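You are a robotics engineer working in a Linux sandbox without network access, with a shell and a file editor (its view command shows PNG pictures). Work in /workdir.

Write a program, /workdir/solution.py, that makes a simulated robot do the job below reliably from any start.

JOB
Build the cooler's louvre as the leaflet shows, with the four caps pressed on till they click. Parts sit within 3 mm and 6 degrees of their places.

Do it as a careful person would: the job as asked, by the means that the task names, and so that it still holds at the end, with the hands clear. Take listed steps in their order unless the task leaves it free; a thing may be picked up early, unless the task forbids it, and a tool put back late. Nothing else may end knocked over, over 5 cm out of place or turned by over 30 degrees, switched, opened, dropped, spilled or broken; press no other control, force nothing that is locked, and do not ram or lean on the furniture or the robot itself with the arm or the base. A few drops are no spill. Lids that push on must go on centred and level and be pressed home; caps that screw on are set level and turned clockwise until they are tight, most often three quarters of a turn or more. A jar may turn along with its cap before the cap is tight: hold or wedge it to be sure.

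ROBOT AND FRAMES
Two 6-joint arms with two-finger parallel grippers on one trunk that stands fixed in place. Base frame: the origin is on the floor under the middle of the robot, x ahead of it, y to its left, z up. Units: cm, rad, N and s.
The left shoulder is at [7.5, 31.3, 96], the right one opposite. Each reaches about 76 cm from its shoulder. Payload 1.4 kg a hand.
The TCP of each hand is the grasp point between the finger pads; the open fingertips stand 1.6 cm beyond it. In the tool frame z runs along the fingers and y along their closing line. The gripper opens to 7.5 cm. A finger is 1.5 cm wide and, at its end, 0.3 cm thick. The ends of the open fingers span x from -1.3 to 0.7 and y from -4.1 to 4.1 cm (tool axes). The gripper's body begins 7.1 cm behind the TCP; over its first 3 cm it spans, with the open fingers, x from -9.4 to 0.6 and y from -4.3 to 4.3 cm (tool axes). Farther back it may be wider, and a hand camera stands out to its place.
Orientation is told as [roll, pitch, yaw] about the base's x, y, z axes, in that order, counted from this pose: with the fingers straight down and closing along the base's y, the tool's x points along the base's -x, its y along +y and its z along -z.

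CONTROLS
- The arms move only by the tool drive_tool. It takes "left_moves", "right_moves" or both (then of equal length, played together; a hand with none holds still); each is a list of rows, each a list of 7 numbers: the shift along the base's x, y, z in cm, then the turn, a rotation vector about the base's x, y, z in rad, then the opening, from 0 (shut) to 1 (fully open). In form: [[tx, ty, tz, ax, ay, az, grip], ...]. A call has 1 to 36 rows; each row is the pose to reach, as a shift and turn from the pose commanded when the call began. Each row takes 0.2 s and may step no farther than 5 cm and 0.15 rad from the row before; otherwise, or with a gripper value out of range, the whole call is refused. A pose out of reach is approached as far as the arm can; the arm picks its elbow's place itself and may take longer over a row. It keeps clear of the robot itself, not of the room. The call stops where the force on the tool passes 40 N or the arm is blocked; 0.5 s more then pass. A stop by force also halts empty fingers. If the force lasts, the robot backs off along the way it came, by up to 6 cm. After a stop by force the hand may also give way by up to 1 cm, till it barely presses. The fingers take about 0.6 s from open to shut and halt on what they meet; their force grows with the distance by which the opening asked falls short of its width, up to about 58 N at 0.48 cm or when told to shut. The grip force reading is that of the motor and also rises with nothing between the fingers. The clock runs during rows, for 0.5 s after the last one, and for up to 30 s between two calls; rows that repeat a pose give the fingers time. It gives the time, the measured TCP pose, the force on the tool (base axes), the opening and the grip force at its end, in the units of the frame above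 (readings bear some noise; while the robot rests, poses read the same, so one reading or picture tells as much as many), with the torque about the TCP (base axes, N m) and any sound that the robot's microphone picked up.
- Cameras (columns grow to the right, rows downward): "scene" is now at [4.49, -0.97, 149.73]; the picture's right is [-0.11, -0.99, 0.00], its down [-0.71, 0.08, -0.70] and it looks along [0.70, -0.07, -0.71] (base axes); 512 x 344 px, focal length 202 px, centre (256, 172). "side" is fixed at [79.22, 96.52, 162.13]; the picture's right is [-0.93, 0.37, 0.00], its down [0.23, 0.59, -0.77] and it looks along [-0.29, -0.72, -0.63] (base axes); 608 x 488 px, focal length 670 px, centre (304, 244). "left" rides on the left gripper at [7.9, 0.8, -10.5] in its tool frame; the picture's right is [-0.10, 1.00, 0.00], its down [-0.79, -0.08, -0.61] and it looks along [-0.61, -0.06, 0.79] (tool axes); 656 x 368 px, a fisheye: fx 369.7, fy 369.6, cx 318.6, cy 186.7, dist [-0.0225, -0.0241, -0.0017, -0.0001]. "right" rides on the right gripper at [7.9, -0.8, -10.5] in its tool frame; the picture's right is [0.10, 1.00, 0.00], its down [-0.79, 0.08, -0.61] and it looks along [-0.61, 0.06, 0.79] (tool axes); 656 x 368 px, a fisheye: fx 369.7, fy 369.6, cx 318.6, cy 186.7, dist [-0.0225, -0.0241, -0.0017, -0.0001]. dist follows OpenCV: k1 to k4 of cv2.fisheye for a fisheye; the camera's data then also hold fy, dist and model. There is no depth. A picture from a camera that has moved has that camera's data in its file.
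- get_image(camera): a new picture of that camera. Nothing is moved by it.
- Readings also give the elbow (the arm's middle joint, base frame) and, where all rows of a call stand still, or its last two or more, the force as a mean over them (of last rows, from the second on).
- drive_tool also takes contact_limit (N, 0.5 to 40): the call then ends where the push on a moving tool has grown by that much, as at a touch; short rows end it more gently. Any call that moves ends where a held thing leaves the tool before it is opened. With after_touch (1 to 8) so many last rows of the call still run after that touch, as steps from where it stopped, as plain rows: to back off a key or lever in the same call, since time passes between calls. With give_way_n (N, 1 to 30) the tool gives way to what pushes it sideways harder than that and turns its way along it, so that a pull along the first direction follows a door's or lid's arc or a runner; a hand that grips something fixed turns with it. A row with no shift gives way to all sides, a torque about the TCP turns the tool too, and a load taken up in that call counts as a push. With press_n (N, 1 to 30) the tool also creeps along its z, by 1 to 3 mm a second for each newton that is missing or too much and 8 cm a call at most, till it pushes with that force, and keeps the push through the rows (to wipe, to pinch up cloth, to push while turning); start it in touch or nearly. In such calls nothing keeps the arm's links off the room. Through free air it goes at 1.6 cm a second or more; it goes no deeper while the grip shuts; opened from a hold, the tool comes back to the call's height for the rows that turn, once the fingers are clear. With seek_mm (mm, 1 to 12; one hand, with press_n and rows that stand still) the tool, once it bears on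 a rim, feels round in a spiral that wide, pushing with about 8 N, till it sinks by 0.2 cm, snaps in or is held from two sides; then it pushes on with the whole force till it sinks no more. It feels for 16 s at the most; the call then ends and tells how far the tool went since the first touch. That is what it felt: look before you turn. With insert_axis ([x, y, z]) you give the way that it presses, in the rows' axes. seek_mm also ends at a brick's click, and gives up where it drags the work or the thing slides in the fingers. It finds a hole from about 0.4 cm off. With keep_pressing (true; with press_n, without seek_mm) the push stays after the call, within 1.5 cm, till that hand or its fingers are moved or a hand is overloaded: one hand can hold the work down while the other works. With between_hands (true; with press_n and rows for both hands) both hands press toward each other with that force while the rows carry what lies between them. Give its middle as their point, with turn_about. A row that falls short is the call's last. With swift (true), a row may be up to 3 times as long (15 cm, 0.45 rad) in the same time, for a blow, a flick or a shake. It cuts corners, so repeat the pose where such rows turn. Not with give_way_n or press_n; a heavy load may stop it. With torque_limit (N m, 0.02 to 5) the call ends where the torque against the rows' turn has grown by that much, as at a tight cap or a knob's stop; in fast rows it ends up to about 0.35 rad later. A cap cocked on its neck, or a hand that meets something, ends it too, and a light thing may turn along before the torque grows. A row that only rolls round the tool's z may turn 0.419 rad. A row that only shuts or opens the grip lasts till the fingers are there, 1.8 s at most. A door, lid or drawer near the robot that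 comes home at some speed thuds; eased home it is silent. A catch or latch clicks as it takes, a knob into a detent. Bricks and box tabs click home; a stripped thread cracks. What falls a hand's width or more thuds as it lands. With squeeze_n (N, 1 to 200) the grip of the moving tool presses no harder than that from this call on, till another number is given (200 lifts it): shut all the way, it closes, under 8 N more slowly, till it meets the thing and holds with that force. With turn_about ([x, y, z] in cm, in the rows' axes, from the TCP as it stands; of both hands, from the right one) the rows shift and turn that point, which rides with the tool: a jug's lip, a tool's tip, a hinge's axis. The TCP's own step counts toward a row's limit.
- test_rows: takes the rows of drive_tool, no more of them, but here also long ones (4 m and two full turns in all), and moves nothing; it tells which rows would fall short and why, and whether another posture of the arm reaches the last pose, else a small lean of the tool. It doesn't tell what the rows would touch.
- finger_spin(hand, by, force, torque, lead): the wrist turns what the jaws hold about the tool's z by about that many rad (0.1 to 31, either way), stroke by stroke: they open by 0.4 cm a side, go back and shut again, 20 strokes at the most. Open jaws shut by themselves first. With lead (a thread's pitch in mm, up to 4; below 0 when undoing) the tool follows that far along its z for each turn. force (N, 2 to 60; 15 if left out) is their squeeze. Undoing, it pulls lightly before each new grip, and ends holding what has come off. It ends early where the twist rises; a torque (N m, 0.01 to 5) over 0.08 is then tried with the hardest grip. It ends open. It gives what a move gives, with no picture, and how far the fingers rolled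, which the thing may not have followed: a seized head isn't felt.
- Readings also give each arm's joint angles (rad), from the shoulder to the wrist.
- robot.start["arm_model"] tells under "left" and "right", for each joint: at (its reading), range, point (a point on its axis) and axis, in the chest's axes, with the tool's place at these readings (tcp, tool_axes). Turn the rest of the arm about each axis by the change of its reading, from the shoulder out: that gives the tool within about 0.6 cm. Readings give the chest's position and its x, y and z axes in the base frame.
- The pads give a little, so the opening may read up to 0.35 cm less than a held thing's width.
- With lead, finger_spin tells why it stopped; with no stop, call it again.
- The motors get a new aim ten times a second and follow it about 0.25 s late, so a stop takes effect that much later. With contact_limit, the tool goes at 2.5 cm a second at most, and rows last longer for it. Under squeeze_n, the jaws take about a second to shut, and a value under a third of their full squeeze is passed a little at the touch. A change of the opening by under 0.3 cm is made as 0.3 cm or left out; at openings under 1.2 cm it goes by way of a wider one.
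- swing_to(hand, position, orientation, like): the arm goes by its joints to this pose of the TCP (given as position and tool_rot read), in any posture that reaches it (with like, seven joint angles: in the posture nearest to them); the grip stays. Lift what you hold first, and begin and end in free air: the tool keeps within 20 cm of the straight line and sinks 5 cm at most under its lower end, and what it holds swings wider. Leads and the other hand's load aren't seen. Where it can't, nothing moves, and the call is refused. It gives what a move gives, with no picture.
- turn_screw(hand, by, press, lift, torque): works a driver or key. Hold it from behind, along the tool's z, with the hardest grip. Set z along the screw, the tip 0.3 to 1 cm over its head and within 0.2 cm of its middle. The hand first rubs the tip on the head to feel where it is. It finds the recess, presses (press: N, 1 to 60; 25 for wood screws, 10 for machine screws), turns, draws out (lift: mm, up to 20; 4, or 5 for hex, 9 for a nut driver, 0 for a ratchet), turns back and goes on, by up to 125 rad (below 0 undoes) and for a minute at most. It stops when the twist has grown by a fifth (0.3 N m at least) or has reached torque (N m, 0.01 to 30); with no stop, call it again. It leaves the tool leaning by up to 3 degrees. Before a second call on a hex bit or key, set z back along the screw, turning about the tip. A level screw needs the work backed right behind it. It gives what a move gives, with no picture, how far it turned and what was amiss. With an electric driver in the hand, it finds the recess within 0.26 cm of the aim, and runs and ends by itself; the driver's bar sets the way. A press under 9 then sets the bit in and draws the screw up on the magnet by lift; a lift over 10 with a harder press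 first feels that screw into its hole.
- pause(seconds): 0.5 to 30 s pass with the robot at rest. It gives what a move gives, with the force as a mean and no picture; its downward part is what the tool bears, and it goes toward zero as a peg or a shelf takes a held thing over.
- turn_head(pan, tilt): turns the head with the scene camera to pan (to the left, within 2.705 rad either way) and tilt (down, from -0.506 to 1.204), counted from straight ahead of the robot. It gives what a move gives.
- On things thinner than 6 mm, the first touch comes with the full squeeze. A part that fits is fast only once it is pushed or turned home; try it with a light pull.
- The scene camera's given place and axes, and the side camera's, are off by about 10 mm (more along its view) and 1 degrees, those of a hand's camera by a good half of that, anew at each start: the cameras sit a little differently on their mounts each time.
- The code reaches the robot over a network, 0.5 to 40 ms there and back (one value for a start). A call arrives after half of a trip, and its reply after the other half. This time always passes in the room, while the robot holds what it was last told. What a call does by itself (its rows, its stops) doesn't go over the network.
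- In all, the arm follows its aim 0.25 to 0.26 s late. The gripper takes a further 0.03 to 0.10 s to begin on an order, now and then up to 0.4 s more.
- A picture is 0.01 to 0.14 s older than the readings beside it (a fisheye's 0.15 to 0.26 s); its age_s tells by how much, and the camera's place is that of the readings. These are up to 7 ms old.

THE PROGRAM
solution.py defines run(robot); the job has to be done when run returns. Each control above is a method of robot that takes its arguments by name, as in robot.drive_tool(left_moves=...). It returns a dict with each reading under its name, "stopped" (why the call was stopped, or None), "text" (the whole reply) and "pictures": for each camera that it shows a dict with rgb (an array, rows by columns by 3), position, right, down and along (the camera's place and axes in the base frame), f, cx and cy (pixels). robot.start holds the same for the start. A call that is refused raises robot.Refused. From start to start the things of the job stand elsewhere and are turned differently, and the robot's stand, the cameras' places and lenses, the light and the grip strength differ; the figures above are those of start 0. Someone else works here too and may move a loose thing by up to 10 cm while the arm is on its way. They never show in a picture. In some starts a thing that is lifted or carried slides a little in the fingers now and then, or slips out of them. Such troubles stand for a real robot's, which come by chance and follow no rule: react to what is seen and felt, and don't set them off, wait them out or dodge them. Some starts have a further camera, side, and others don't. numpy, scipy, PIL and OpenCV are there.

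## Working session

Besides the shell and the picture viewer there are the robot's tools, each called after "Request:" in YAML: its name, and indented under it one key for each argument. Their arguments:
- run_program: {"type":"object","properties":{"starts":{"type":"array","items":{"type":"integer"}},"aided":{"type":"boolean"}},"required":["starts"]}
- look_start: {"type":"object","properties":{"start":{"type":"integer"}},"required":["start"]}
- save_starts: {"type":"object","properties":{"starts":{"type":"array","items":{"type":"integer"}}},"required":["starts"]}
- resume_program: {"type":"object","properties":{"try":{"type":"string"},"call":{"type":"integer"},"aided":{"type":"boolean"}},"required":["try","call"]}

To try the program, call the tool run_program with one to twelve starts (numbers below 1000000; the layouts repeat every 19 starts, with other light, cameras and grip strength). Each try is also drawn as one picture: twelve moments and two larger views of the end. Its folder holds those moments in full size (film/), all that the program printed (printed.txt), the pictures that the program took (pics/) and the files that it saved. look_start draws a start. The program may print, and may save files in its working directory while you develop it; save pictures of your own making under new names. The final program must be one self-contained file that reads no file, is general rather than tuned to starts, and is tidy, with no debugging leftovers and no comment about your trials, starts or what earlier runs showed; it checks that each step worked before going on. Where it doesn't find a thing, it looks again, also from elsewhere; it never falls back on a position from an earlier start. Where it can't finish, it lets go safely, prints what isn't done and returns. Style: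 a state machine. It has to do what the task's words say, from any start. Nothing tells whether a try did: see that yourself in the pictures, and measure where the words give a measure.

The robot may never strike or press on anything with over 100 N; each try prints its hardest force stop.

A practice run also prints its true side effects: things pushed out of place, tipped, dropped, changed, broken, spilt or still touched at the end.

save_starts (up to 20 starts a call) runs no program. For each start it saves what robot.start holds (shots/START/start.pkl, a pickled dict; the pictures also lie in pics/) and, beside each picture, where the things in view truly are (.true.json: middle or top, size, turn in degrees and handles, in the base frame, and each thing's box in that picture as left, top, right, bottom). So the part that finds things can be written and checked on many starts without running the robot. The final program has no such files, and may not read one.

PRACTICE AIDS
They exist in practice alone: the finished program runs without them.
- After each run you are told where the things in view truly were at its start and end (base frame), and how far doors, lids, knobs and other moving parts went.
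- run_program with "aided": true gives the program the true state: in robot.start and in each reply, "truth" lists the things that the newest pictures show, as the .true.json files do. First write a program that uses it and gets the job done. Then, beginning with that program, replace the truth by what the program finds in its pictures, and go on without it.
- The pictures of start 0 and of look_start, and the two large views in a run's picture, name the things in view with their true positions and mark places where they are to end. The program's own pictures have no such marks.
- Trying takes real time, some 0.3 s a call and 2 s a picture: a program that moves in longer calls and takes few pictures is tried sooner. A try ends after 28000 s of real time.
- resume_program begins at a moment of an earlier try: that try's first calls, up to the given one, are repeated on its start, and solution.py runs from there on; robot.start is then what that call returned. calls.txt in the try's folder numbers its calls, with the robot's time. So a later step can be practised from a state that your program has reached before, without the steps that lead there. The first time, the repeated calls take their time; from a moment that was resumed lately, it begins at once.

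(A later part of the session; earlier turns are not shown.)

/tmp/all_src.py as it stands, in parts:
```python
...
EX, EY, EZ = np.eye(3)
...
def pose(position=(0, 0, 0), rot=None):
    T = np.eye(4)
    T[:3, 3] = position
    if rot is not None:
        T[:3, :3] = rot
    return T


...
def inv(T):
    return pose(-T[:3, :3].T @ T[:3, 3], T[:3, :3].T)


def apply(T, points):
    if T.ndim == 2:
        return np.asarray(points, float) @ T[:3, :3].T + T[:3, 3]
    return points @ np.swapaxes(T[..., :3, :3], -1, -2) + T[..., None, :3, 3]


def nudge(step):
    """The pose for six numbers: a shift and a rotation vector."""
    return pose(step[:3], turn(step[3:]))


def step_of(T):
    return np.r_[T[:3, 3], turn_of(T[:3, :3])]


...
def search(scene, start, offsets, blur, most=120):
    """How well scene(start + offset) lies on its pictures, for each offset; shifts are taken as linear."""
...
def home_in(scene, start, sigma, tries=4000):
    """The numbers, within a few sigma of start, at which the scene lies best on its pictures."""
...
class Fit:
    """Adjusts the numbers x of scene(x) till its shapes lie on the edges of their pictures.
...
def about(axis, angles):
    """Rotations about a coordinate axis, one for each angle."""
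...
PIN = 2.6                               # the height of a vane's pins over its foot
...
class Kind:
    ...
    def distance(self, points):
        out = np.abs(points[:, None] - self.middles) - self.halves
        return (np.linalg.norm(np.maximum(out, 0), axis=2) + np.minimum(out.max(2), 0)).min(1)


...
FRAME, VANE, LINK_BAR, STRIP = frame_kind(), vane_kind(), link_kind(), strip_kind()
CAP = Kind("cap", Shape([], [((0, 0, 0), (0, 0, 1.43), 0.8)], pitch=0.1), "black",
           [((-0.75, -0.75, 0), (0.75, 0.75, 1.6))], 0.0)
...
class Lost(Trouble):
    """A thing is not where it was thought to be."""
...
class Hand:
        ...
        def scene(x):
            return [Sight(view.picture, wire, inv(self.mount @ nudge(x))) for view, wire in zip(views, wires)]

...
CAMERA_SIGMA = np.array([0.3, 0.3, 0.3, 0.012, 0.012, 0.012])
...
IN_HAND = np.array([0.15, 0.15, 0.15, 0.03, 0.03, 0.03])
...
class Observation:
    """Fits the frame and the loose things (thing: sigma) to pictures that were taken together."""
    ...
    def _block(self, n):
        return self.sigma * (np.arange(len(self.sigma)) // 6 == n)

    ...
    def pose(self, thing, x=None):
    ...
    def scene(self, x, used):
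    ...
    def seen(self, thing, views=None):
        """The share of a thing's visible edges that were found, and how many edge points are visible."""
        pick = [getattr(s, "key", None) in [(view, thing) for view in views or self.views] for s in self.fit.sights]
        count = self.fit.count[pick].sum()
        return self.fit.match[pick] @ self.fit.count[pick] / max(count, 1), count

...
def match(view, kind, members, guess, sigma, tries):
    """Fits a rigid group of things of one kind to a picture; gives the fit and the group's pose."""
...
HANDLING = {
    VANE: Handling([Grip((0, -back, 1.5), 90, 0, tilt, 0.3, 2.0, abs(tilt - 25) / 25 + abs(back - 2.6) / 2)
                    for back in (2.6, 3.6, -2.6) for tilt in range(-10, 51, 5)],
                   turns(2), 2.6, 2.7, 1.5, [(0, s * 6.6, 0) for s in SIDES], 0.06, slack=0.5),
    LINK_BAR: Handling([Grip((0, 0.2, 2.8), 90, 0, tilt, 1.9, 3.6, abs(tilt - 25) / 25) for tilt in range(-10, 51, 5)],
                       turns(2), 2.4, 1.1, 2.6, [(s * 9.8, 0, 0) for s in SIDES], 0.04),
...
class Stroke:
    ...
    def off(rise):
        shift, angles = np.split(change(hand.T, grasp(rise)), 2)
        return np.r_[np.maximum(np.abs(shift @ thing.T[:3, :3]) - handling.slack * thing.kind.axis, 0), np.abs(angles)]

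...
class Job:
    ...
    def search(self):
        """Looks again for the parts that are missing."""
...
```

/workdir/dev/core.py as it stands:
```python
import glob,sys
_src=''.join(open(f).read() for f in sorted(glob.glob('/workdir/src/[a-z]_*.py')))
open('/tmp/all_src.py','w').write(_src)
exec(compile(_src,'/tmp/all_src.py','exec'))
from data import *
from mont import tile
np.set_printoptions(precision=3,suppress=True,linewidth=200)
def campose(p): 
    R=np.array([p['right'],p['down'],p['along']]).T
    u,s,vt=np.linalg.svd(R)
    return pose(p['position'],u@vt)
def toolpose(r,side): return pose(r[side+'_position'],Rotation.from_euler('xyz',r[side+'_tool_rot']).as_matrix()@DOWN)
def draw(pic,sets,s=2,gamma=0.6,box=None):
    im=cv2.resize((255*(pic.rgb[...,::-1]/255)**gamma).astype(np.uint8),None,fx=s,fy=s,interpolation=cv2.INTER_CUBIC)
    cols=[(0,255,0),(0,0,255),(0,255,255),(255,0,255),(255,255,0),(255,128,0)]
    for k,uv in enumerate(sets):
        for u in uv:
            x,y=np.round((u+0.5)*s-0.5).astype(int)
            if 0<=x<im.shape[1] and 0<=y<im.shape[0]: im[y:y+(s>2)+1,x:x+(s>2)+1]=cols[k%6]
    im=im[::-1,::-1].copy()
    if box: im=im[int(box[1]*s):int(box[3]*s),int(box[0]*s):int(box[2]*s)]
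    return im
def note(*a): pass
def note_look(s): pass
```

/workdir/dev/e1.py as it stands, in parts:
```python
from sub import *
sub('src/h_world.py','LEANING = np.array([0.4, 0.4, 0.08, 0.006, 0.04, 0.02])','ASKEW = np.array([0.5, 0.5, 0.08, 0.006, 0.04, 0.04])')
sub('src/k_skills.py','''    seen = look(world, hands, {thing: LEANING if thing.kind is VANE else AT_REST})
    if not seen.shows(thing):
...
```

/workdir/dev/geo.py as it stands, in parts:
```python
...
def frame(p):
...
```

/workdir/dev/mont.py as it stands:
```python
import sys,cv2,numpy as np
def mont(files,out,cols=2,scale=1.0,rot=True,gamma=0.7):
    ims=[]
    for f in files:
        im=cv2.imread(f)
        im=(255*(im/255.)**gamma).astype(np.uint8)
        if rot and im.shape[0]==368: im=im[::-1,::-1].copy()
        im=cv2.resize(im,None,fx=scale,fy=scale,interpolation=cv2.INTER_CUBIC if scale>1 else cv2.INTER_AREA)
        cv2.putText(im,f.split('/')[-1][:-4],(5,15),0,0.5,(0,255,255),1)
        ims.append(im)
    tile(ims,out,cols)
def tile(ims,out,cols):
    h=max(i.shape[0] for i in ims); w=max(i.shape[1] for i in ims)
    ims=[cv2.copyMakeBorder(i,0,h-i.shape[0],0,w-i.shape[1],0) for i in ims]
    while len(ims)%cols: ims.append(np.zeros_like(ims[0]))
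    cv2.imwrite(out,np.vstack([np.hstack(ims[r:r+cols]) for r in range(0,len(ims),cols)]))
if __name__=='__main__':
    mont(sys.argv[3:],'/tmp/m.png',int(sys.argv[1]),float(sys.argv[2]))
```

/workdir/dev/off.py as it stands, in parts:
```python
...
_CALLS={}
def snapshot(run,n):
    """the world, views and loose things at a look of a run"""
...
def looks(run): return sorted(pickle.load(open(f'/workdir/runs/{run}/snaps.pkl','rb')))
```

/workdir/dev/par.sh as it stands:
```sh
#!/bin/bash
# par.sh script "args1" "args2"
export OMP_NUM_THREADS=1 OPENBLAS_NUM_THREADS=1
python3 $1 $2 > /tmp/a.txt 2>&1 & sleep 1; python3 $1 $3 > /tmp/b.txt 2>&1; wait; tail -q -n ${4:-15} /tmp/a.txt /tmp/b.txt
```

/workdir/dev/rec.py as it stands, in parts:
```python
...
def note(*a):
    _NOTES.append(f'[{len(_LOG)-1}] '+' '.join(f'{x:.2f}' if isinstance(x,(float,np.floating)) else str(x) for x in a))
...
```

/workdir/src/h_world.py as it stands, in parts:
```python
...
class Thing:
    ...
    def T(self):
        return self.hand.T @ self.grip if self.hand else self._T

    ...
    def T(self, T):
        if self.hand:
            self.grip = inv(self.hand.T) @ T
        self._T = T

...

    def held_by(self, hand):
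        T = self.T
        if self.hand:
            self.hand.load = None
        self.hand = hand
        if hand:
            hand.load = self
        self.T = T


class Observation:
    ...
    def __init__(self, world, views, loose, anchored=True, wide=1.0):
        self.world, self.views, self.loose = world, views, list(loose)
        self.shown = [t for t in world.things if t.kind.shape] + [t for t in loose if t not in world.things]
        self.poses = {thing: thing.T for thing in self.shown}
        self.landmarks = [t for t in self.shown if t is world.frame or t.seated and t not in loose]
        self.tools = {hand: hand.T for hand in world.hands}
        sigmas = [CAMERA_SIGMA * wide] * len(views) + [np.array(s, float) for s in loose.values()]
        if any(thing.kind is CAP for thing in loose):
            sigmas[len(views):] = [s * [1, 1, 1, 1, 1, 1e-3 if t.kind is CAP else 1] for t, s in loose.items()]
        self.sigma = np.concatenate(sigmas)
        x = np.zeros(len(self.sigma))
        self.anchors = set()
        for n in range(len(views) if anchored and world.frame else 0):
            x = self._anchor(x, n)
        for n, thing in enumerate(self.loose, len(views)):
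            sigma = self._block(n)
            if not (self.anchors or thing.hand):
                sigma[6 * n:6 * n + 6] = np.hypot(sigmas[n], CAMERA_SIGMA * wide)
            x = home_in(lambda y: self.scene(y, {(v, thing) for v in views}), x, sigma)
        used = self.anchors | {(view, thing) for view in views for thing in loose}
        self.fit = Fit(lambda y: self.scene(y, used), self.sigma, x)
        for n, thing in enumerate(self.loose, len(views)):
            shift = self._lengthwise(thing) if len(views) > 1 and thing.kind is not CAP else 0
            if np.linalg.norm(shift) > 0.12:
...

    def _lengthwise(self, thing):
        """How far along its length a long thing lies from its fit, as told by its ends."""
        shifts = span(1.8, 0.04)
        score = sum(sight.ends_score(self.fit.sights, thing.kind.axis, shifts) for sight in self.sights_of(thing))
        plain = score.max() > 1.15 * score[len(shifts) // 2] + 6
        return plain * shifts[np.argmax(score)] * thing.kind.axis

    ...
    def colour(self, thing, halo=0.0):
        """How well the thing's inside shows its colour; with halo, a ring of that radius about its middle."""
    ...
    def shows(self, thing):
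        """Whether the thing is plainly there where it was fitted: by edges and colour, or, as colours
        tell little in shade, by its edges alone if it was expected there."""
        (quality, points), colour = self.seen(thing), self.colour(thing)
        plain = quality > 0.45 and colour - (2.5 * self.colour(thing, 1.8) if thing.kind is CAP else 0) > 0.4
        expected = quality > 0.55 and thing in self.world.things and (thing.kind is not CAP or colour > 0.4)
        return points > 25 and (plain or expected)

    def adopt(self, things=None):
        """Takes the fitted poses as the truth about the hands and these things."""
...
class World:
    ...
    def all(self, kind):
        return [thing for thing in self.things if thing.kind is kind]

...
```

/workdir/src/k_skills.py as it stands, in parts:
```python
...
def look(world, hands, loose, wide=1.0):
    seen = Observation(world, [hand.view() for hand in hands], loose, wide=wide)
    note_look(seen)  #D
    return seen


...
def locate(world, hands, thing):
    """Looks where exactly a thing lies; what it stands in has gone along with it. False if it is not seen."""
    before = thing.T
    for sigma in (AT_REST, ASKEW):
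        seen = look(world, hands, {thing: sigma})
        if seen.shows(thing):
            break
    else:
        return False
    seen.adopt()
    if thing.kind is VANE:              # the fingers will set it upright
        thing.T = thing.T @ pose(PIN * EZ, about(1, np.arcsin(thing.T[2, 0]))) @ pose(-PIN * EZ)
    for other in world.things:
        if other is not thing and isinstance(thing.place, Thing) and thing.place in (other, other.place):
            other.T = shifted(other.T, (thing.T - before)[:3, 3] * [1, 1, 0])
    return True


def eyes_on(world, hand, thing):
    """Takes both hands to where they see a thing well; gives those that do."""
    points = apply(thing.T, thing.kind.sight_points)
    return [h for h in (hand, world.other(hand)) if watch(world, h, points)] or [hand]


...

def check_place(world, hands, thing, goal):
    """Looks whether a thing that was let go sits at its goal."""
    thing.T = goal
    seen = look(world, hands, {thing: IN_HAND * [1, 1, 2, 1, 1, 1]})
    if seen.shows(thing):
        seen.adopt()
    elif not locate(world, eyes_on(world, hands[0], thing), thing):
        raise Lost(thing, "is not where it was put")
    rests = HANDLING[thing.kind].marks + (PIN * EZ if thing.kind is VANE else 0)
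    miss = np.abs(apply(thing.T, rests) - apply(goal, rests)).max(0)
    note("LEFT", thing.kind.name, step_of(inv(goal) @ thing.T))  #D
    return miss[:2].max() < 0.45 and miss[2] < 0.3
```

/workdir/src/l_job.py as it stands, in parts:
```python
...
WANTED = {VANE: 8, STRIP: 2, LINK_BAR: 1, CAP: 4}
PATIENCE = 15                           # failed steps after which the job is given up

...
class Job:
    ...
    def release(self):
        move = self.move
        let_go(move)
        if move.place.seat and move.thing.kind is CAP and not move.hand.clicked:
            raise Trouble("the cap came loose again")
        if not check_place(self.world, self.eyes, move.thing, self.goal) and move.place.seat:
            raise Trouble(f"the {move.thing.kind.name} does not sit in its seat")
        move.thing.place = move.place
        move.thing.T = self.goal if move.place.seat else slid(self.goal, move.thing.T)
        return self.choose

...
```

View /workdir/runs/027_start157/look0345.jpg

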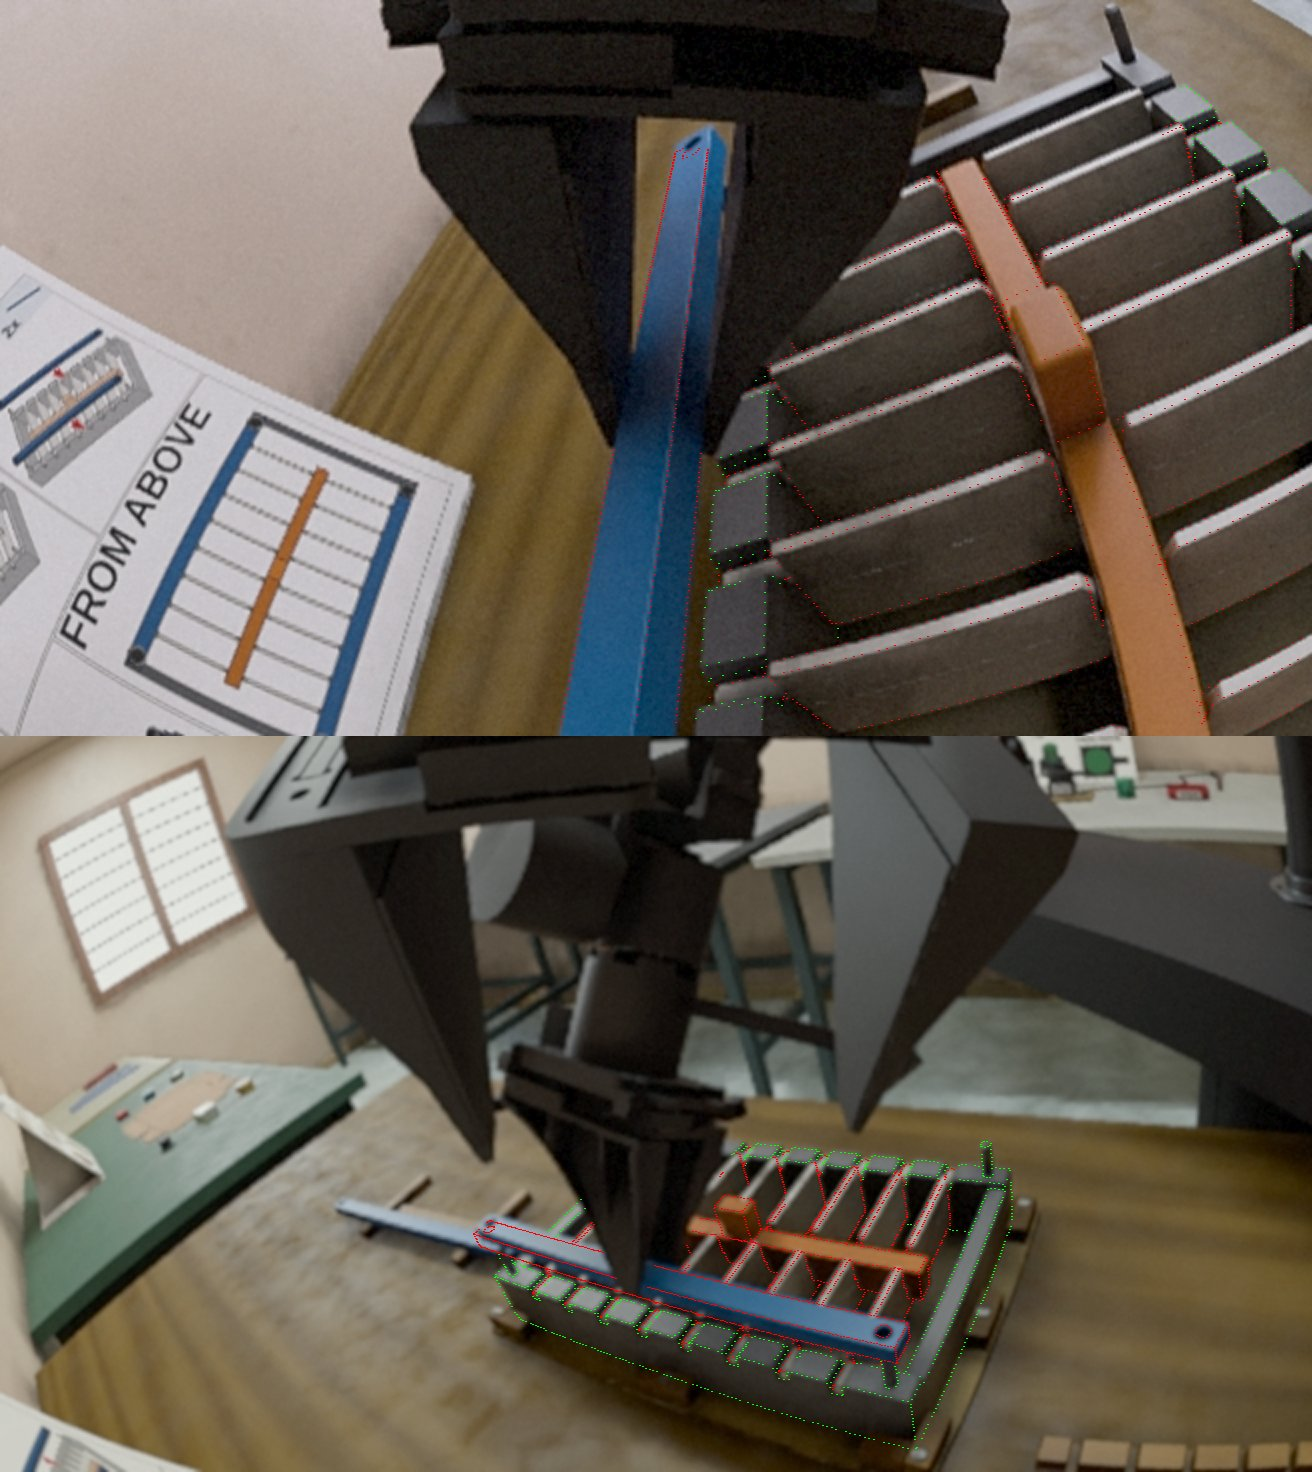

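```bash
cd /workdir/dev; cat > t49.py <<'E'
from off import *
import core
run=sys.argv[1]
for n in map(int,sys.argv[2:]):
    W,V,loose=snapshot(run,n); v=V[0]
    o=Observation(W,[v],{}); used={(v,t) for t in o.landmarks}
    print(n,'as is',o.x,o.fit.quality,o.seen(W.frame))
    rng=np.random.default_rng(0); out=[]
    for k in range(14):
        x=rng.standard_normal(6)*CAMERA_SIGMA*1.2
        x=home_in(lambda y:o.scene(y,used),x,CAMERA_SIGMA*.7,2000)
        f=Fit(lambda y:o.scene(y,used),CAMERA_SIGMA*2,x,(5,4,3,2,2)); out.append((f.quality,f.x,f.match[0],search(lambda y:o.scene(y,used),f.x,np.zeros((1,6)),3.0),search(lambda y:o.scene(y,used),f.x,np.zeros((1,6)),.8)))
    for r in sorted(out,key=lambda r:-r[0])[:8]: print('  ',*r)
E
python3 t49.py 027_start157 325 345
```

```text
325 as is [ 0.337  0.09   0.006  0.002 -0.    -0.002] 0.48320189209402586 (np.float64(0.8233739137649536), np.int64(247))
   0.4839035367582959 [ 0.337  0.091  0.008  0.002 -0.    -0.002] 0.8152855038642883 [0.699] [0.859]
   0.4838771202784548 [ 0.337  0.091  0.007  0.002 -0.    -0.002] 0.8236809968948364 [0.699] [0.86]
   0.4834631617680239 [ 0.337  0.091  0.007  0.002 -0.    -0.002] 0.8274028301239014 [0.699] [0.859]
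   0.4830473543241106 [ 0.337  0.091  0.007  0.002 -0.    -0.002] 0.8275602459907532 [0.699] [0.859]
   0.4819504890976281 [ 0.337  0.091  0.005  0.002 -0.    -0.002] 0.8268385529518127 [0.699] [0.859]
   0.4816646283042842 [ 0.337  0.091  0.006  0.002 -0.    -0.002] 0.8226067423820496 [0.699] [0.859]
   0.4814113146599184 [ 0.337  0.091  0.006  0.002 -0.    -0.002] 0.8240361213684082 [0.7] [0.86]
   0.4808379044306689 [ 0.337  0.091  0.007  0.002 -0.    -0.002] 0.8268389105796814 [0.7] [0.861]
345 as is [ 0.005  0.016  0.03   0.001  0.001 -0.   ] 0.4506206626544183 (np.float64(0.7790749073028564), np.int64(209))
   0.45726629634355676 [0.003 0.017 0.037 0.002 0.001 0.   ] 0.7859830856323242 [0.693] [0.844]
   0.45708252767996804 [0.003 0.018 0.039 0.002 0.001 0.   ] 0.7861118316650391 [0.692] [0.843]
   0.4563268553014445 [0.004 0.018 0.037 0.002 0.001 0.   ] 0.7867901921272278 [0.691] [0.842]
   0.45629713001135724 [0.004 0.018 0.038 0.002 0.001 0.   ] 0.7920581102371216 [0.692] [0.843]
   0.45610764419021904 [0.002 0.017 0.039 0.002 0.001 0.   ] 0.7905558943748474 [0.691] [0.838]
   0.4556648190679221 [0.004 0.018 0.037 0.002 0.001 0.   ] 0.7879002690315247 [0.693] [0.841]
   0.4527142331762701 [0.003 0.017 0.037 0.002 0.001 0.   ] 0.7911929488182068 [0.692] [0.842]
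   0.4526354582705039 [ 0.005  0.018  0.037  0.002  0.001 -0.   ] 0.7878350615501404 [0.691] [0.843]
```

```bash
cd /workdir/dev; cat > t50.py <<'E'
from off import *
import core
run=sys.argv[1]
for n in map(int,sys.argv[2:]):
    W,V,loose=snapshot(run,n); t=list(loose)[0]
    o=Observation(W,V,loose); used=o.anchors|{(v,t) for v in V}; own={(v,t) for v in V}
    P=lambda x: step_of(inv(W.frame.T)@o.pose(t,x))
    print(n,'as is',P(o.x),[o.seen(t,[v])[0].round(2) for v in V],search(lambda y:o.scene(y,own),o.x,np.zeros((1,len(o.x))),3.0),search(lambda y:o.scene(y,own),o.x,np.zeros((1,len(o.x))),.8))
    rng=np.random.default_rng(0); out=[]; x0=o.x.copy()
    for k in range(10):
        x=x0.copy(); x[-6:]=rng.standard_normal(6)*IN_HAND
        x=home_in(lambda y:o.scene(y,own),x,o._block(len(V))*.7,2000)
        o.fit=f=Fit(lambda y:o.scene(y,used),o.sigma,x); out.append((o.seen(t)[0].round(2),P(f.x),np.array([o.seen(t,[v])[0] for v in V]),f.x[-6:],search(lambda y:o.scene(y,own),f.x,np.zeros((1,len(x))),3.0),search(lambda y:o.scene(y,own),f.x,np.zeros((1,len(x))),.8)))
    for r in sorted(out,key=lambda r:-r[0])[:10:2]: print('  ',*r)
E
python3 t50.py 027_start157 325 329 345 353
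```

```text
325 as is [-0.435  7.653  7.711 -0.001  0.006  0.017] [np.float64(0.97), np.float64(0.89)] [0.992] [1.162]
   0.92 [-0.428  7.653  7.711 -0.001  0.006  0.017] [0.974 0.889] [ 0.042  0.143 -0.147  0.006  0.004  0.013] [0.992] [1.162]
   0.92 [-0.428  7.652  7.713 -0.001  0.005  0.017] [0.974 0.889] [ 0.042  0.142 -0.145  0.006  0.003  0.013] [0.991] [1.163]
   0.92 [-0.431  7.652  7.713 -0.001  0.006  0.017] [0.974 0.889] [ 0.039  0.141 -0.145  0.006  0.004  0.013] [0.991] [1.163]
   0.91 [-0.432  7.652  7.713 -0.001  0.006  0.017] [0.974 0.883] [ 0.038  0.142 -0.145  0.006  0.004  0.013] [0.991] [1.163]
   0.91 [-0.136  7.648  7.717 -0.004  0.007  0.015] [0.974 0.873] [ 0.318  0.127 -0.128  0.005  0.003  0.012] [0.983] [1.138]
329 as is [-0.031  7.623  6.235  0.011  0.009  0.014] [np.float64(0.95), np.float64(0.49)] [1.031] [1.176]
   0.86 [-0.021  7.525  6.339  0.002 -0.002  0.003] [0.975 0.8  ] [ 0.011  0.01  -0.012  0.001  0.     0.   ] [1.015] [1.177]
   0.86 [-0.021  7.525  6.338  0.002 -0.002  0.003] [0.975 0.803] [ 0.009  0.011 -0.012  0.001  0.     0.001] [1.016] [1.178]
   0.65 [-0.033  7.618  6.239  0.011  0.009  0.014] [0.947 0.499] [-0.008  0.094 -0.099  0.01   0.012  0.012] [1.03] [1.178]
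   0.64 [-0.032  7.619  6.24   0.011  0.009  0.014] [0.948 0.493] [-0.005  0.094 -0.098  0.011  0.012  0.012] [1.031] [1.179]
   0.63 [-0.51   7.595  6.261  0.008  0.009  0.013] [0.931 0.472] [-0.477  0.078 -0.084  0.008  0.011  0.01 ] [1.013] [1.151]
345 as is [-0.027  7.551  6.479  0.005 -0.     0.001] [np.float64(0.94), np.float64(0.48)] [1.018] [1.158]
   0.65 [-0.029  7.552  6.478  0.005 -0.     0.   ] [0.951 0.493] [-0.01  -0.002  0.003  0.001 -0.    -0.   ] [1.018] [1.162]
   0.64 [-0.031  7.551  6.479  0.005  0.     0.001] [0.945 0.482] [-0.011 -0.003  0.005  0.001 -0.    -0.   ] [1.018] [1.157]
   0.64 [-0.03   7.549  6.481  0.005  0.     0.   ] [0.945 0.487] [-0.011 -0.006  0.008  0.001 -0.    -0.   ] [1.018] [1.16]
   0.64 [-0.027  7.553  6.476  0.005  0.     0.001] [0.951 0.484] [-0.009 -0.002  0.004  0.001 -0.     0.   ] [1.025] [1.168]
   0.57 [0.306 7.571 6.46  0.009 0.01  0.007] [0.941 0.377] [ 0.315  0.011 -0.007  0.006  0.009  0.007] [1.038] [1.148]
353 as is [-0.055  7.606  3.699  0.019  0.021  0.015] [np.float64(0.92), np.float64(0.36)] [1.083] [1.208]
   0.92 [0.005 7.482 3.869 0.009 0.    0.002] [0.96  0.895] [ 0.005 -0.018 -0.031  0.009  0.     0.002] [1.056] [1.225]
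   0.92 [0.008 7.482 3.87  0.008 0.    0.003] [0.96 0.9 ] [ 0.008 -0.018 -0.03   0.008  0.     0.003] [1.054] [1.22]
   0.91 [0.002 7.481 3.871 0.008 0.    0.003] [0.964 0.889] [ 0.002 -0.019 -0.029  0.008  0.     0.003] [1.055] [1.225]
   0.9 [0.197 7.511 3.842 0.018 0.004 0.002] [0.959 0.878] [ 0.197  0.011 -0.058  0.018  0.004  0.002] [1.063] [1.221]
   0.51 [-0.052  7.607  3.697  0.019  0.021  0.015] [0.922 0.365] [-0.052  0.107 -0.203  0.019  0.021  0.015] [1.084] [1.209]
```

```bash
cd /workdir/dev; cat > /tmp/e.py <<'E'
from sub import *
cut('src/h_world.py','''        for n, thing in enumerate(self.loose, len(views)):
            sigma = self._block(n)''','    def _lengthwise','''        self.fit, self.plainness = None, -np.inf
        self._try(self._homed(x, 0))
        for attempt in range(6 * bool(loose)):
            self._try(self._homed(x, attempt) if attempt else x)
            if all(quality > 0.7 or points < 25 for quality, points in (self.seen(t, [v]) for t in loose for v in views)):
                break
        for n, thing in enumerate(self.loose, len(views)):
            shift = self._lengthwise(thing) if len(views) > 1 and thing.kind is not CAP else 0
            if np.linalg.norm(shift) > 0.12:
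                x = self.fit.x.copy()
                x[6 * n:6 * n + 3] += shift
                self.sigma[6 * n:6 * n + 3] += 2 * np.abs(shift)
                self._try(x, 0.0)
        self.x = self.fit.x

    def _homed(self, x, seed):
        """x with each loose thing brought roughly onto the pictures; with a seed, from a chance pose near its own."""
        for n, thing in enumerate(self.loose, len(self.views)):
            sigma, used = self._block(n), {(view, thing) for view in self.views}
            if not (self.anchors or thing.hand):
                sigma[6 * n:6 * n + 6] = np.hypot(sigma[6 * n:6 * n + 6], self.sigma[:6])
            if seed:
                x, sigma = x + sigma * np.random.default_rng(seed).standard_normal(len(x)), 0.5 * sigma
            x = home_in(lambda y: self.scene(y, used), x, sigma, 1500 if seed else 4000)
        return x

    def _try(self, x, gain=0.03):
        """Fits from x on; the new fit is kept if the loose things show more plainly by it."""
        before, used = self.fit, self.anchors | {(view, thing) for view in self.views for thing in self.loose}
        self.fit = Fit(lambda y: self.scene(y, used), self.sigma, x)
        strain = ((self.fit.x / self.sigma)[6 * len(self.views):] ** 2).sum()
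        plainness = sum(self.seen(thing)[0] + 0.3 * self.colour(thing) for thing in self.loose) - 0.004 * strain
        self.tries = getattr(self, "tries", []) + [(plainness, self.fit.x)]  #D
        if plainness > self.plainness + gain:
            self.plainness = plainness
        else:
            self.fit = before

''')
E
python3 - < /tmp/e.py; cat > t51.py <<'E'
"""what more starts of the fit change"""
from off import *
import glob,os,off,time
for d in sorted(sum((glob.glob(f'/workdir/runs/{a}*') for a in sys.argv[1:]),[])):
    run=os.path.basename(d); t0=time.time(); k=0; N=looks(run)
    for n in N:
        W,V,loose=snapshot(run,n)
        if not loose or run=='027_start157' and n>360: continue
        o=Observation(W,V,loose); t=list(loose)[-1]; k+=len(o.tries)
        if o.plainness>o.tries[0][0]:
            m=HANDLING[t.kind].marks
            print(run[-3:],n,t.kind.name[:4],len(V),int(bool(t.hand)),np.array([p for p,x in o.tries]).round(2),'diff %.2f'%np.abs(apply(o.pose(t),m)-apply(o.pose(t,o.tries[0][1]),m)).max(),'prior %.2f'%np.abs(apply(nudge(o.x[-6:]),m)-m).max(),flush=True)
    print(run,len(N),k,round(time.time()-t0)); off._CALLS.clear()
E
timeout 570 ./par.sh t51.py "027_start157 027_start153" "027_start89"
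```

```text
157 127 vane 2 0 [0.78 0.92 0.92 0.91 0.92 0.76 0.83] diff 0.02 prior 0.07
157 148 vane 2 1 [0.77 0.79 0.79 0.78 0.81] diff 0.07 prior 0.05
157 201 vane 2 1 [0.88 0.94 0.94 0.93 0.93 0.82 0.78] diff 0.23 prior 0.05
157 205 vane 2 0 [0.98 0.92 0.99 0.98 0.98 1.05 0.95] diff 0.18 prior 0.26
157 207 vane 1 0 [0.97 1.14] diff 0.13 prior 0.09
157 234 vane 1 0 [1.   1.14] diff 0.02 prior 0.03
157 255 vane 2 1 [0.89 0.93 0.92 0.88 0.86 0.89 0.83] diff 0.21 prior 0.11
157 306 cap 2 1 [0.98 1.06] diff 0.02 prior 0.04
157 329 keep 2 1 [0.89 1.09] diff 0.24 prior 0.02
157 333 keep 2 1 [0.9  1.13] diff 0.15 prior 0.24
157 341 keep 2 1 [0.86 1.08] diff 0.28 prior 0.14
157 345 keep 2 1 [0.88 1.14] diff 0.26 prior 0.25
157 349 keep 2 1 [0.87 1.12] diff 0.34 prior 0.27
157 353 keep 2 0 [0.76 1.14] diff 0.48 prior 0.13
027_start157 97 270 125
t89 149 vane 2 1 [0.89 0.93] diff 0.08 prior 0.06
t89 175 vane 2 1 [0.82 0.89 0.79 0.88 0.73 0.8  0.67] diff 0.56 prior 0.07
t89 234 vane 2 1 [0.8  0.95 0.81 0.77 0.72 0.71 0.62] diff 0.28 prior 0.03
t89 258 vane 2 1 [0.94 0.99] diff 0.03 prior 0.12
t89 262 vane 2 0 [0.96 0.95 0.97 0.99 0.99 0.95 0.89] diff 0.02 prior 0.07
t89 300 vane 2 0 [0.96 0.99 0.99 0.99 0.99 0.96 1.01] diff 0.47 prior 0.45
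t89 350 vane 2 1 [0.97 1.01 1.   0.95 0.98 0.72 0.93] diff 0.11 prior 0.08
t89 718 cap 2 1 [0.86 0.91 0.87 0.83 0.82 0.91 0.87] diff 0.01 prior 0.05
t89 788 cap 2 1 [0.88 0.92 0.9  0.91 0.9  0.93 0.91] diff 0.00 prior 0.04
027_start89 152 433 275
```

```bash
cd /workdir/dev; grep -A12 "MOVE vane left" ../runs/027_start158/notes.txt | grep "take l\|down\|shut\|look.*[0-9] c" | grep -v "r:F" | cut -c1-150 | sed -n 1,48p
```

```text
[124]   look l:F0.79/278 L0.00/0 t0.88/236 c0.92 x [-0.07 -0.29 -0.27 -0.17  0.17 -0.02]
[124] take left vane [ 0.1   0.44 -2.88 -0.    0.   -0.  ]
[126]   look l:F0.76/177 L0.00/0 t0.92/340 c0.78 x [-0.16  0.    0.08  0.02 -0.36 -0.01]
[126] take left vane [-0.61 -0.07  0.   -0.   -0.01  0.  ]
[127] down [-0.05 -0.07  0.04  0.   -0.01  0.  ] [ 0.2 -0.2 -0.2]
[128] shut 0.24 29.70 [ 0.05 -0.01  0.24  0.01 -0.01 -0.  ]
[178]   look l:F0.67/190 L0.00/0 t0.92/263 c0.65 x [-0.42  0.12 -0.14 -0.09  0.04 -0.04]
[178] take left vane [-0.32 -0.1  -3.04  0.    0.01 -0.01]
[180]   look l:F0.00/0 L0.00/0 t0.77/329 c0.54 x [ 0.1   0.04 -0.1   0.07  0.25  0.  ]
[180] take left vane [ 0.36 -0.15 -0.01 -0.   -0.01  0.01]
[182]   look l:F0.00/0 L0.00/0 t0.76/322 c0.52 x [-0.02  0.    0.04  0.01 -0.07  0.  ]
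[182] take left vane [-0.15 -0.01 -0.03  0.   -0.   -0.  ]
[183] down [ 0.   -0.01  0.04  0.   -0.   -0.  ] [-0.2  0.5  1.1]
[184] shut 0.24 30.60 [-0.1   0.02 -0.    0.    0.   -0.  ]
[224]   look l:F0.79/264 L0.00/0 t0.91/278 c0.67 x [-0.19 -0.08 -0.11  0.18 -0.18 -0.05]
[224] take left vane [-0.39 -0.11 -2.61 -0.    0.    0.  ]
[227]   look l:F0.78/183 L0.00/0 t0.79/357 c0.60 x [ 0.12  0.01 -0.01 -0.    0.2  -0.05]
[227] take left vane [ 0.27 -0.11  0.12 -0.   -0.01  0.  ]
[228] down [ 0.05 -0.1   0.18  0.   -0.01 -0.  ] [-0.6  0.9  1.5]
[229] shut 0.24 30.30 [-0.01  0.02  0.07  0.   -0.    0.  ]
[253]   look l:F0.75/157 L0.00/0 t0.74/290 c0.96 x [-0.16  0.09 -0.35  0.4  -0.05 -0.02]
[253] take left vane [-0.21 -0.52 -2.95  0.   -0.    0.  ]
[256]   look l:F0.78/90 L0.00/0 t0.66/342 c0.98 x [ 0.   -0.03 -0.05  0.08  0.1  -0.01]
[256] take left vane [ 0.08 -0.1  -0.1  -0.01 -0.01  0.  ]
[257] down [ 0.02  0.02  0.03 -0.   -0.    0.  ] [-0.1 -0.4 -0.2]
[258] shut 0.24 30.50 [ 0.01 -0.03  0.11  0.   -0.   -0.  ]
[280]   look l:F0.86/133 L0.00/0 t0.66/295 c0.84 x [-0.2   0.02 -0.09  0.58 -0.24  0.  ]
[280] take left vane [-0.53 -0.67 -2.61  0.   -0.    0.01]
[284]   look l:F0.00/0 L0.00/0 t0.39/342 c0.86 x [ 0.01  0.05 -0.18  0.09  0.18 -0.01]
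[285]   look l:F0.00/0 L0.00/0 t0.42/333 c0.86 x [ 0.01  0.03 -0.23  0.08  0.33 -0.09]
[285] take left vane [-0.01 -0.02  0.    0.   -0.   -0.  ]
[286] down [-0.04 -0.03 -0.02  0.01  0.   -0.  ] [-0.8 -0.5  0.5]
[287] shut 0.24 30.00 [-0.    0.02  0.05  0.01 -0.   -0.  ]
[310]   look l:F0.84/518 L0.71/136 t0.67/308 c0.86 x [-0.11 -0.24 -0.08  0.86  0.15 -0.03]
[310] take left vane [-0.07 -0.64 -2.76 -0.    0.01  0.01]
[312]   look l:F0.77/414 L0.58/108 t0.47/344 c0.86 x [-0.02 -0.05  0.07  0.05  0.1  -0.05]
[312] take left vane [ 0.05 -0.01  0.03  0.   -0.   -0.01]
[313] down [-0.04 -0.02  0.06  0.   -0.   -0.01] [ 0.4 -0.9 -0.1]
[314] shut 0.24 30.00 [ 0.04 -0.04  0.12  0.   -0.   -0.  ]
[335]   look l:F0.80/611 L0.76/396 t0.89/268 c0.76 x [-0.07 -0.15 -0.06 -0.28  0.05 -0.03]
[335] take left vane [-0.1   0.26 -2.49 -0.    0.01  0.02]
[337]   look l:F0.79/477 L0.70/317 t0.79/332 c0.70 x [ 0.02  0.03 -0.    0.02  0.12 -0.07]
[337] take left vane [ 0.08 -0.02 -0.07 -0.   -0.01  0.  ]
[338] down [-0.06 -0.02  0.02  0.   -0.   -0.  ] [-0.1 -0.5  0.4]
[339] shut 0.24 27.70 [ 0.08  0.06  0.18  0.   -0.   -0.  ]
[360]   look l:F0.83/666 L0.61/699 t0.66/300 c0.93 x [-0.1  -0.14 -0.1   0.5  -0.08 -0.05]
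[360] take left vane [-0.16 -0.39 -2.68  0.    0.01  0.02]
[362]   look l:F0.77/518 L0.75/616 t0.59/328 c0.96 x [ 0.04  0.01  0.08  0.02  0.06 -0.05]
```

```bash
cd /workdir/dev; grep "MOVE vane" ../runs/027_start158/notes.txt; python3 - <<'E'
import cv2,numpy as np
ims=[cv2.imread(f'/workdir/runs/027_start158/look{n:04d}.jpg')[150:,200:1100] for n in (227,256,284,312)]
cv2.imwrite('/tmp/m.png',np.vstack([np.hstack(ims[:2]),np.hstack(ims[2:])]))
E
```

```text
[122] MOVE vane left 1.03 lean 0 tilt 25.00 [55.97 33.22] [56.79  0.96] True
[150] MOVE vane right 0.22 lean 0 tilt 25.00 [56.79  0.96] [ 57.32 -13.03] True
[176] MOVE vane left 1.68 lean 0 tilt 50.00 [55.79 30.57] [ 57.21 -10.24] True
[222] MOVE vane left 1.44 lean 0 tilt 45.00 [56.03 27.78] [57.11 -7.44] True
[251] MOVE vane left 1.04 lean 0 tilt 35.00 [56. 36.] [57.   -4.64] True
[278] MOVE vane left 0.77 lean 0 tilt 30.00 [56.04 38.33] [56.89 -1.84] True
[308] MOVE vane left 0.54 lean 0 tilt 25.00 [55.88 23.74] [56.79  0.96] True
[333] MOVE vane left 0.53 lean 0 tilt 25.00 [56.14 20.03] [56.68  3.75] True
[358] MOVE vane left 0.53 lean 0 tilt 25.00 [56.32 17.49] [56.58  6.55] True
```

View /tmp/m.png

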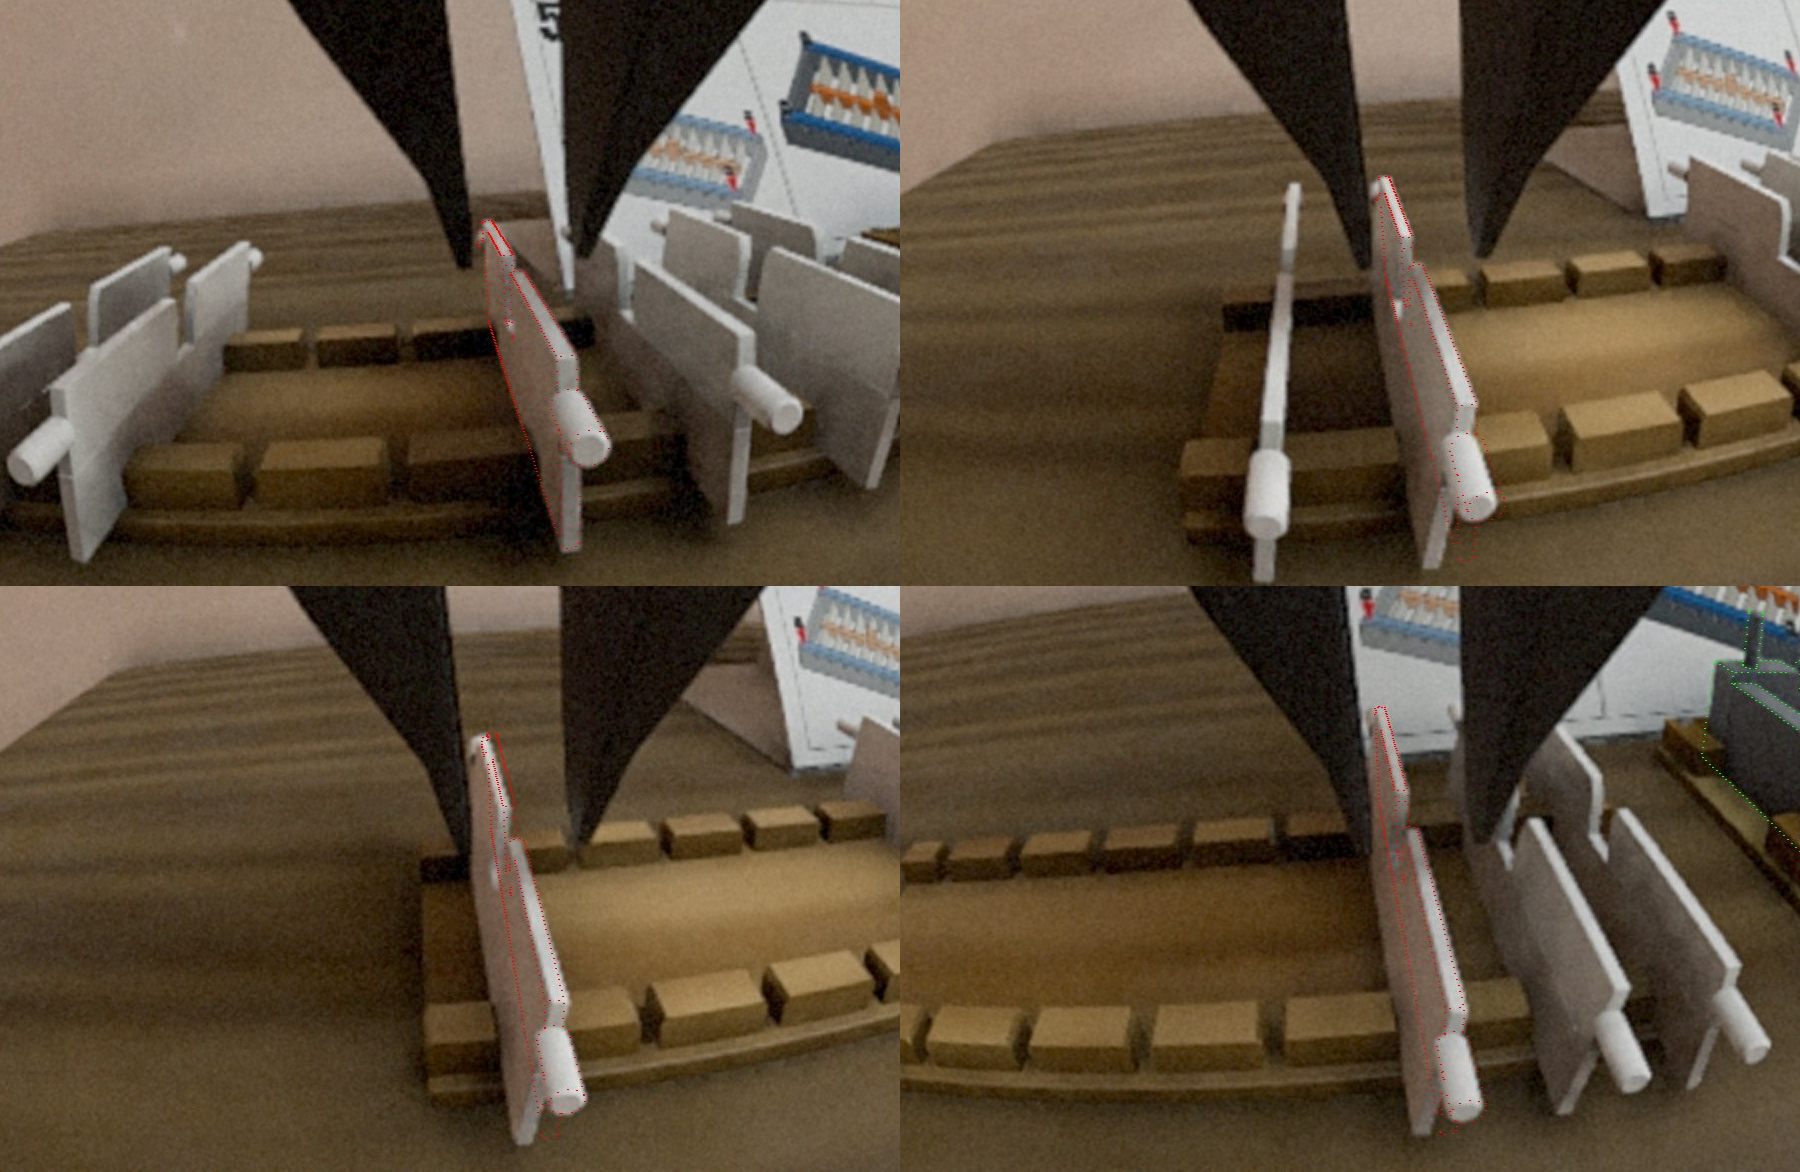

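```bash
cd /workdir/dev; cat > /tmp/e.py <<'E'
from sub import *
cut('src/h_world.py','''        sigmas = [CAMERA_SIGMA * wide]''','''        x = np.zeros(len(self.sigma))''','''        self.sigma = np.concatenate([CAMERA_SIGMA * wide] * len(views) + [t.doubt(sigma) for t, sigma in loose.items()])
''')
sub('src/h_world.py','''    def held_by(self, hand):''','''    def doubt(self, sigma):
        """How far its pose may be off: a cap's turn doesn't matter, and a vane that isn't held may lean."""
        if self.kind is VANE and not self.hand:
            return np.maximum(sigma, [0, 0, 0, 0, 0.07, 0])
        return sigma * [1, 1, 1, 1, 1, 1e-3 if self.kind is CAP else 1]

    def held_by(self, hand):''')
sub('src/k_skills.py','''    if thing.kind is VANE:              # the fingers will set it upright
        thing.T = thing.T @ pose(PIN * EZ, about(1, np.arcsin(thing.T[2, 0]))) @ pose(-PIN * EZ)
''','''    if thing.kind is VANE:              # the fingers will set it upright, about its pins or its foot
        pivot = PIN if FRAME.distance(apply(inv(world.frame.T), thing.T[None, :3, 3]))[0] < 1.3 else 0.45
        thing.T = thing.T @ pose(pivot * EZ, about(1, np.arcsin(thing.T[2, 0]))) @ pose(-pivot * EZ)
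''')
cut('src/k_skills.py','def check_place',None,'''def check_place(world, hands, thing, goal, tolerance):
    """Looks whether a thing that was let go sits at its goal; in doubt, again from other places."""
    def sits():
        rests = HANDLING[thing.kind].marks + (PIN * EZ if thing.kind is VANE else 0)
        note("LEFT", thing.kind.name, step_of(inv(goal) @ thing.T))  #D
        return (np.abs(apply(thing.T, rests) - apply(goal, rests)) < tolerance).all()

    thing.T = goal
    seen = look(world, hands, {thing: IN_HAND * [1, 1, 2, 1, 1, 1]})
    if seen.shows(thing):
        seen.adopt()
        if sits():
            return True
    if not locate(world, eyes_on(world, hands[0], thing), thing):
        raise Lost(thing, "is not where it was put")
    return sits()


''')
sub('src/l_job.py','''        if not check_place(self.world, self.eyes, move.thing, self.goal) and move.place.seat:''','''        if not check_place(self.world, self.eyes, move.thing, self.goal, SEATED if move.place.seat else np.inf):''')
sub('src/l_job.py','''PATIENCE = 15 ''','''SEATED = (0.45, 0.45, 0.3)              # how far from its seat a part may be seen
PATIENCE = 15 ''')
E
python3 - < /tmp/e.py; cat > t52.py <<'E'
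from off import *
run=sys.argv[1]
for n in map(int,sys.argv[2:]):
    W,V,loose=snapshot(run,n); t=list(loose)[0]; o=Observation(W,V,loose)
    print(n,t.kind.name,o.x[-6:],np.array(o.seen(t)),np.array([p for p,x in o.tries]).round(2))
E
python3 t52.py 027_start158 124 126 178 180 224 227 253 256 280 284 310 312 335 337 360 362; grep -A60 "MOVE keeper.*lean -35" ../runs/027_start89/notes.txt | grep -v "home\|look" | cut -c1-120 | head -70
```

```text
124 vane [ 0.171 -0.22  -0.004  0.002 -0.096 -0.002] [  0.922 263.   ] [1.21 1.2 ]
126 vane [ 0.015 -0.381 -0.014  0.003 -0.002  0.   ] [  0.915 340.   ] [1.14 1.02]
178 vane [-0.091  0.187 -0.014 -0.    -0.006  0.001] [  0.827 267.   ] [0.86 1.  ]
180 vane [0.025 0.015 0.006 0.    0.008 0.002] [  0.785 321.   ] [0.95 0.94]
224 vane [ 0.18  -0.182 -0.056 -0.    -0.003  0.007] [  0.903 278.   ] [1.1  0.55]
227 vane [-0.004  0.199 -0.031  0.004  0.005  0.002] [  0.793 355.   ] [0.97 0.96]
253 vane [ 0.464 -0.233 -0.003  0.    -0.017  0.001] [  0.709 289.   ] [0.99 0.39]
256 vane [ 0.089  0.003 -0.008 -0.002 -0.012  0.003] [  0.646 343.   ] [0.94 0.95 0.93 0.78 0.77 0.91 0.91]
280 vane [ 1.214  0.19  -0.003  0.    -0.233  0.008] [  0.853 291.   ] [1.05 0.36]
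284 vane [-0.327  0.064 -0.001 -0.     0.169 -0.   ] [  0.869 322.   ] [0.8  0.81 0.75 1.05]
310 vane [ 0.284  0.253 -0.032 -0.002  0.173  0.018] [  0.875 329.   ] [1.06 0.48]
312 vane [ 0.75   0.405 -0.055 -0.004 -0.194  0.002] [  0.725 324.   ] [0.95 0.84]
335 vane [ 0.176  0.056  0.     0.    -0.138  0.024] [  0.874 274.   ] [1.14 0.6 ]
337 vane [ 0.017  0.12  -0.068  0.003  0.002  0.004] [  0.784 332.   ] [0.89 0.99]
360 vane [ 1.217  0.05  -0.027 -0.001 -0.203  0.024] [  0.849 297.   ] [1.05 0.6 ]
362 vane [-0.568  0.137 -0.031  0.006  0.179  0.006] [  0.862 314.   ] [1.08 0.88]
[413] MOVE keeper strip right 5.61 lean -35 tilt 16.27 [ 52.3  -26.38] [62.15  5.8 ] True
[413] STATE take
[415] take right keeper strip [ 1.18 -0.16 -2.61  0.    0.    0.01]
[418] take right keeper strip [ 0.05 -0.15  0.05  0.    0.    0.  ]
[419] down [ 0.26 -0.05 -0.05  0.   -0.   -0.  ] [-4.8 -0.4  4.2]
[420] shut 1.62 27.80 [-0.2  -0.03 -0.03  0.    0.01 -0.01]
[421] STATE carry
[425] STATE set_in
[435] line keeper strip [-0.08 -0.01 -0.03 -0.02 -0.01  0.  ] [ 0.4 -0.6 -0.3]
[438] line keeper strip [-0.4   0.08  0.04 -0.    0.   -0.  ] [-0.3  0.5  0.5]
[442] line keeper strip [-0.22  0.08 -0.1   0.   -0.   -0.  ] [3.6 1.7 0. ]
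[448] line keeper strip [-0.14 -0.02  0.03 -0.   -0.01 -0.  ] [-1.  -0.4 -0.4]
[449] lower 0.38 [ 0.04 -0.24  0.82 -0.01  0.   -0.  ] [-4.3 -3.   0.4]
[451] HELD UP [ 0.15 -0.11  2.06  0.   -0.    0.  ] [-4.3 -3.   0.4]
[457] line keeper strip [-0.13 -0.08  0.06 -0.01  0.   -0.01] [-1.8 -1.4 -0.6]
[467] line keeper strip [ 0.05  0.11  0.09  0.   -0.    0.  ] [-0.1  0.   0.2]
[477] line keeper strip [-0.06  0.01 -0.69  0.02 -0.   -0.  ] [-0.7  0.  -0.7]
[487] line keeper strip [ 0.33  0.1   0.19 -0.01 -0.01  0.01] [-0.5  0.2 -0.6]
[488] lower 0.54 [ 0.12 -0.08  0.97 -0.01 -0.    0.01] [-0.7 -0.8  1.1]
[490] HELD UP [ 0.32 -0.09  2.08 -0.    0.    0.01] [-0.7 -0.8  1.1]
[499] line keeper strip [-0.11 -0.02 -0.11 -0.01 -0.01  0.01] [-1.7 -1.4 -0.8]
[509] line keeper strip [-0.41 -0.03 -0.12 -0.   -0.01  0.  ] [-1.4 -2.2 -0.5]
[519] line keeper strip [-0.24  0.26 -0.36  0.02 -0.   -0.01] [0.9 0.1 0. ]
[529] line keeper strip [-0.21  0.04 -0.14  0.    0.   -0.01] [ 0.6 -0.2 -0.7]
[530] lower 0.21 [ 0.16 -0.11  0.9  -0.01 -0.01 -0.  ] [-1.  -1.4  0.2]
[532] HELD UP [ 0.17 -0.25  2.12 -0.   -0.01  0.  ] [-1.  -1.4  0.2]
[540] line keeper strip [ 0.03  0.14 -0.04 -0.    0.   -0.  ] [ 1.5 -0.1  0.1]
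```

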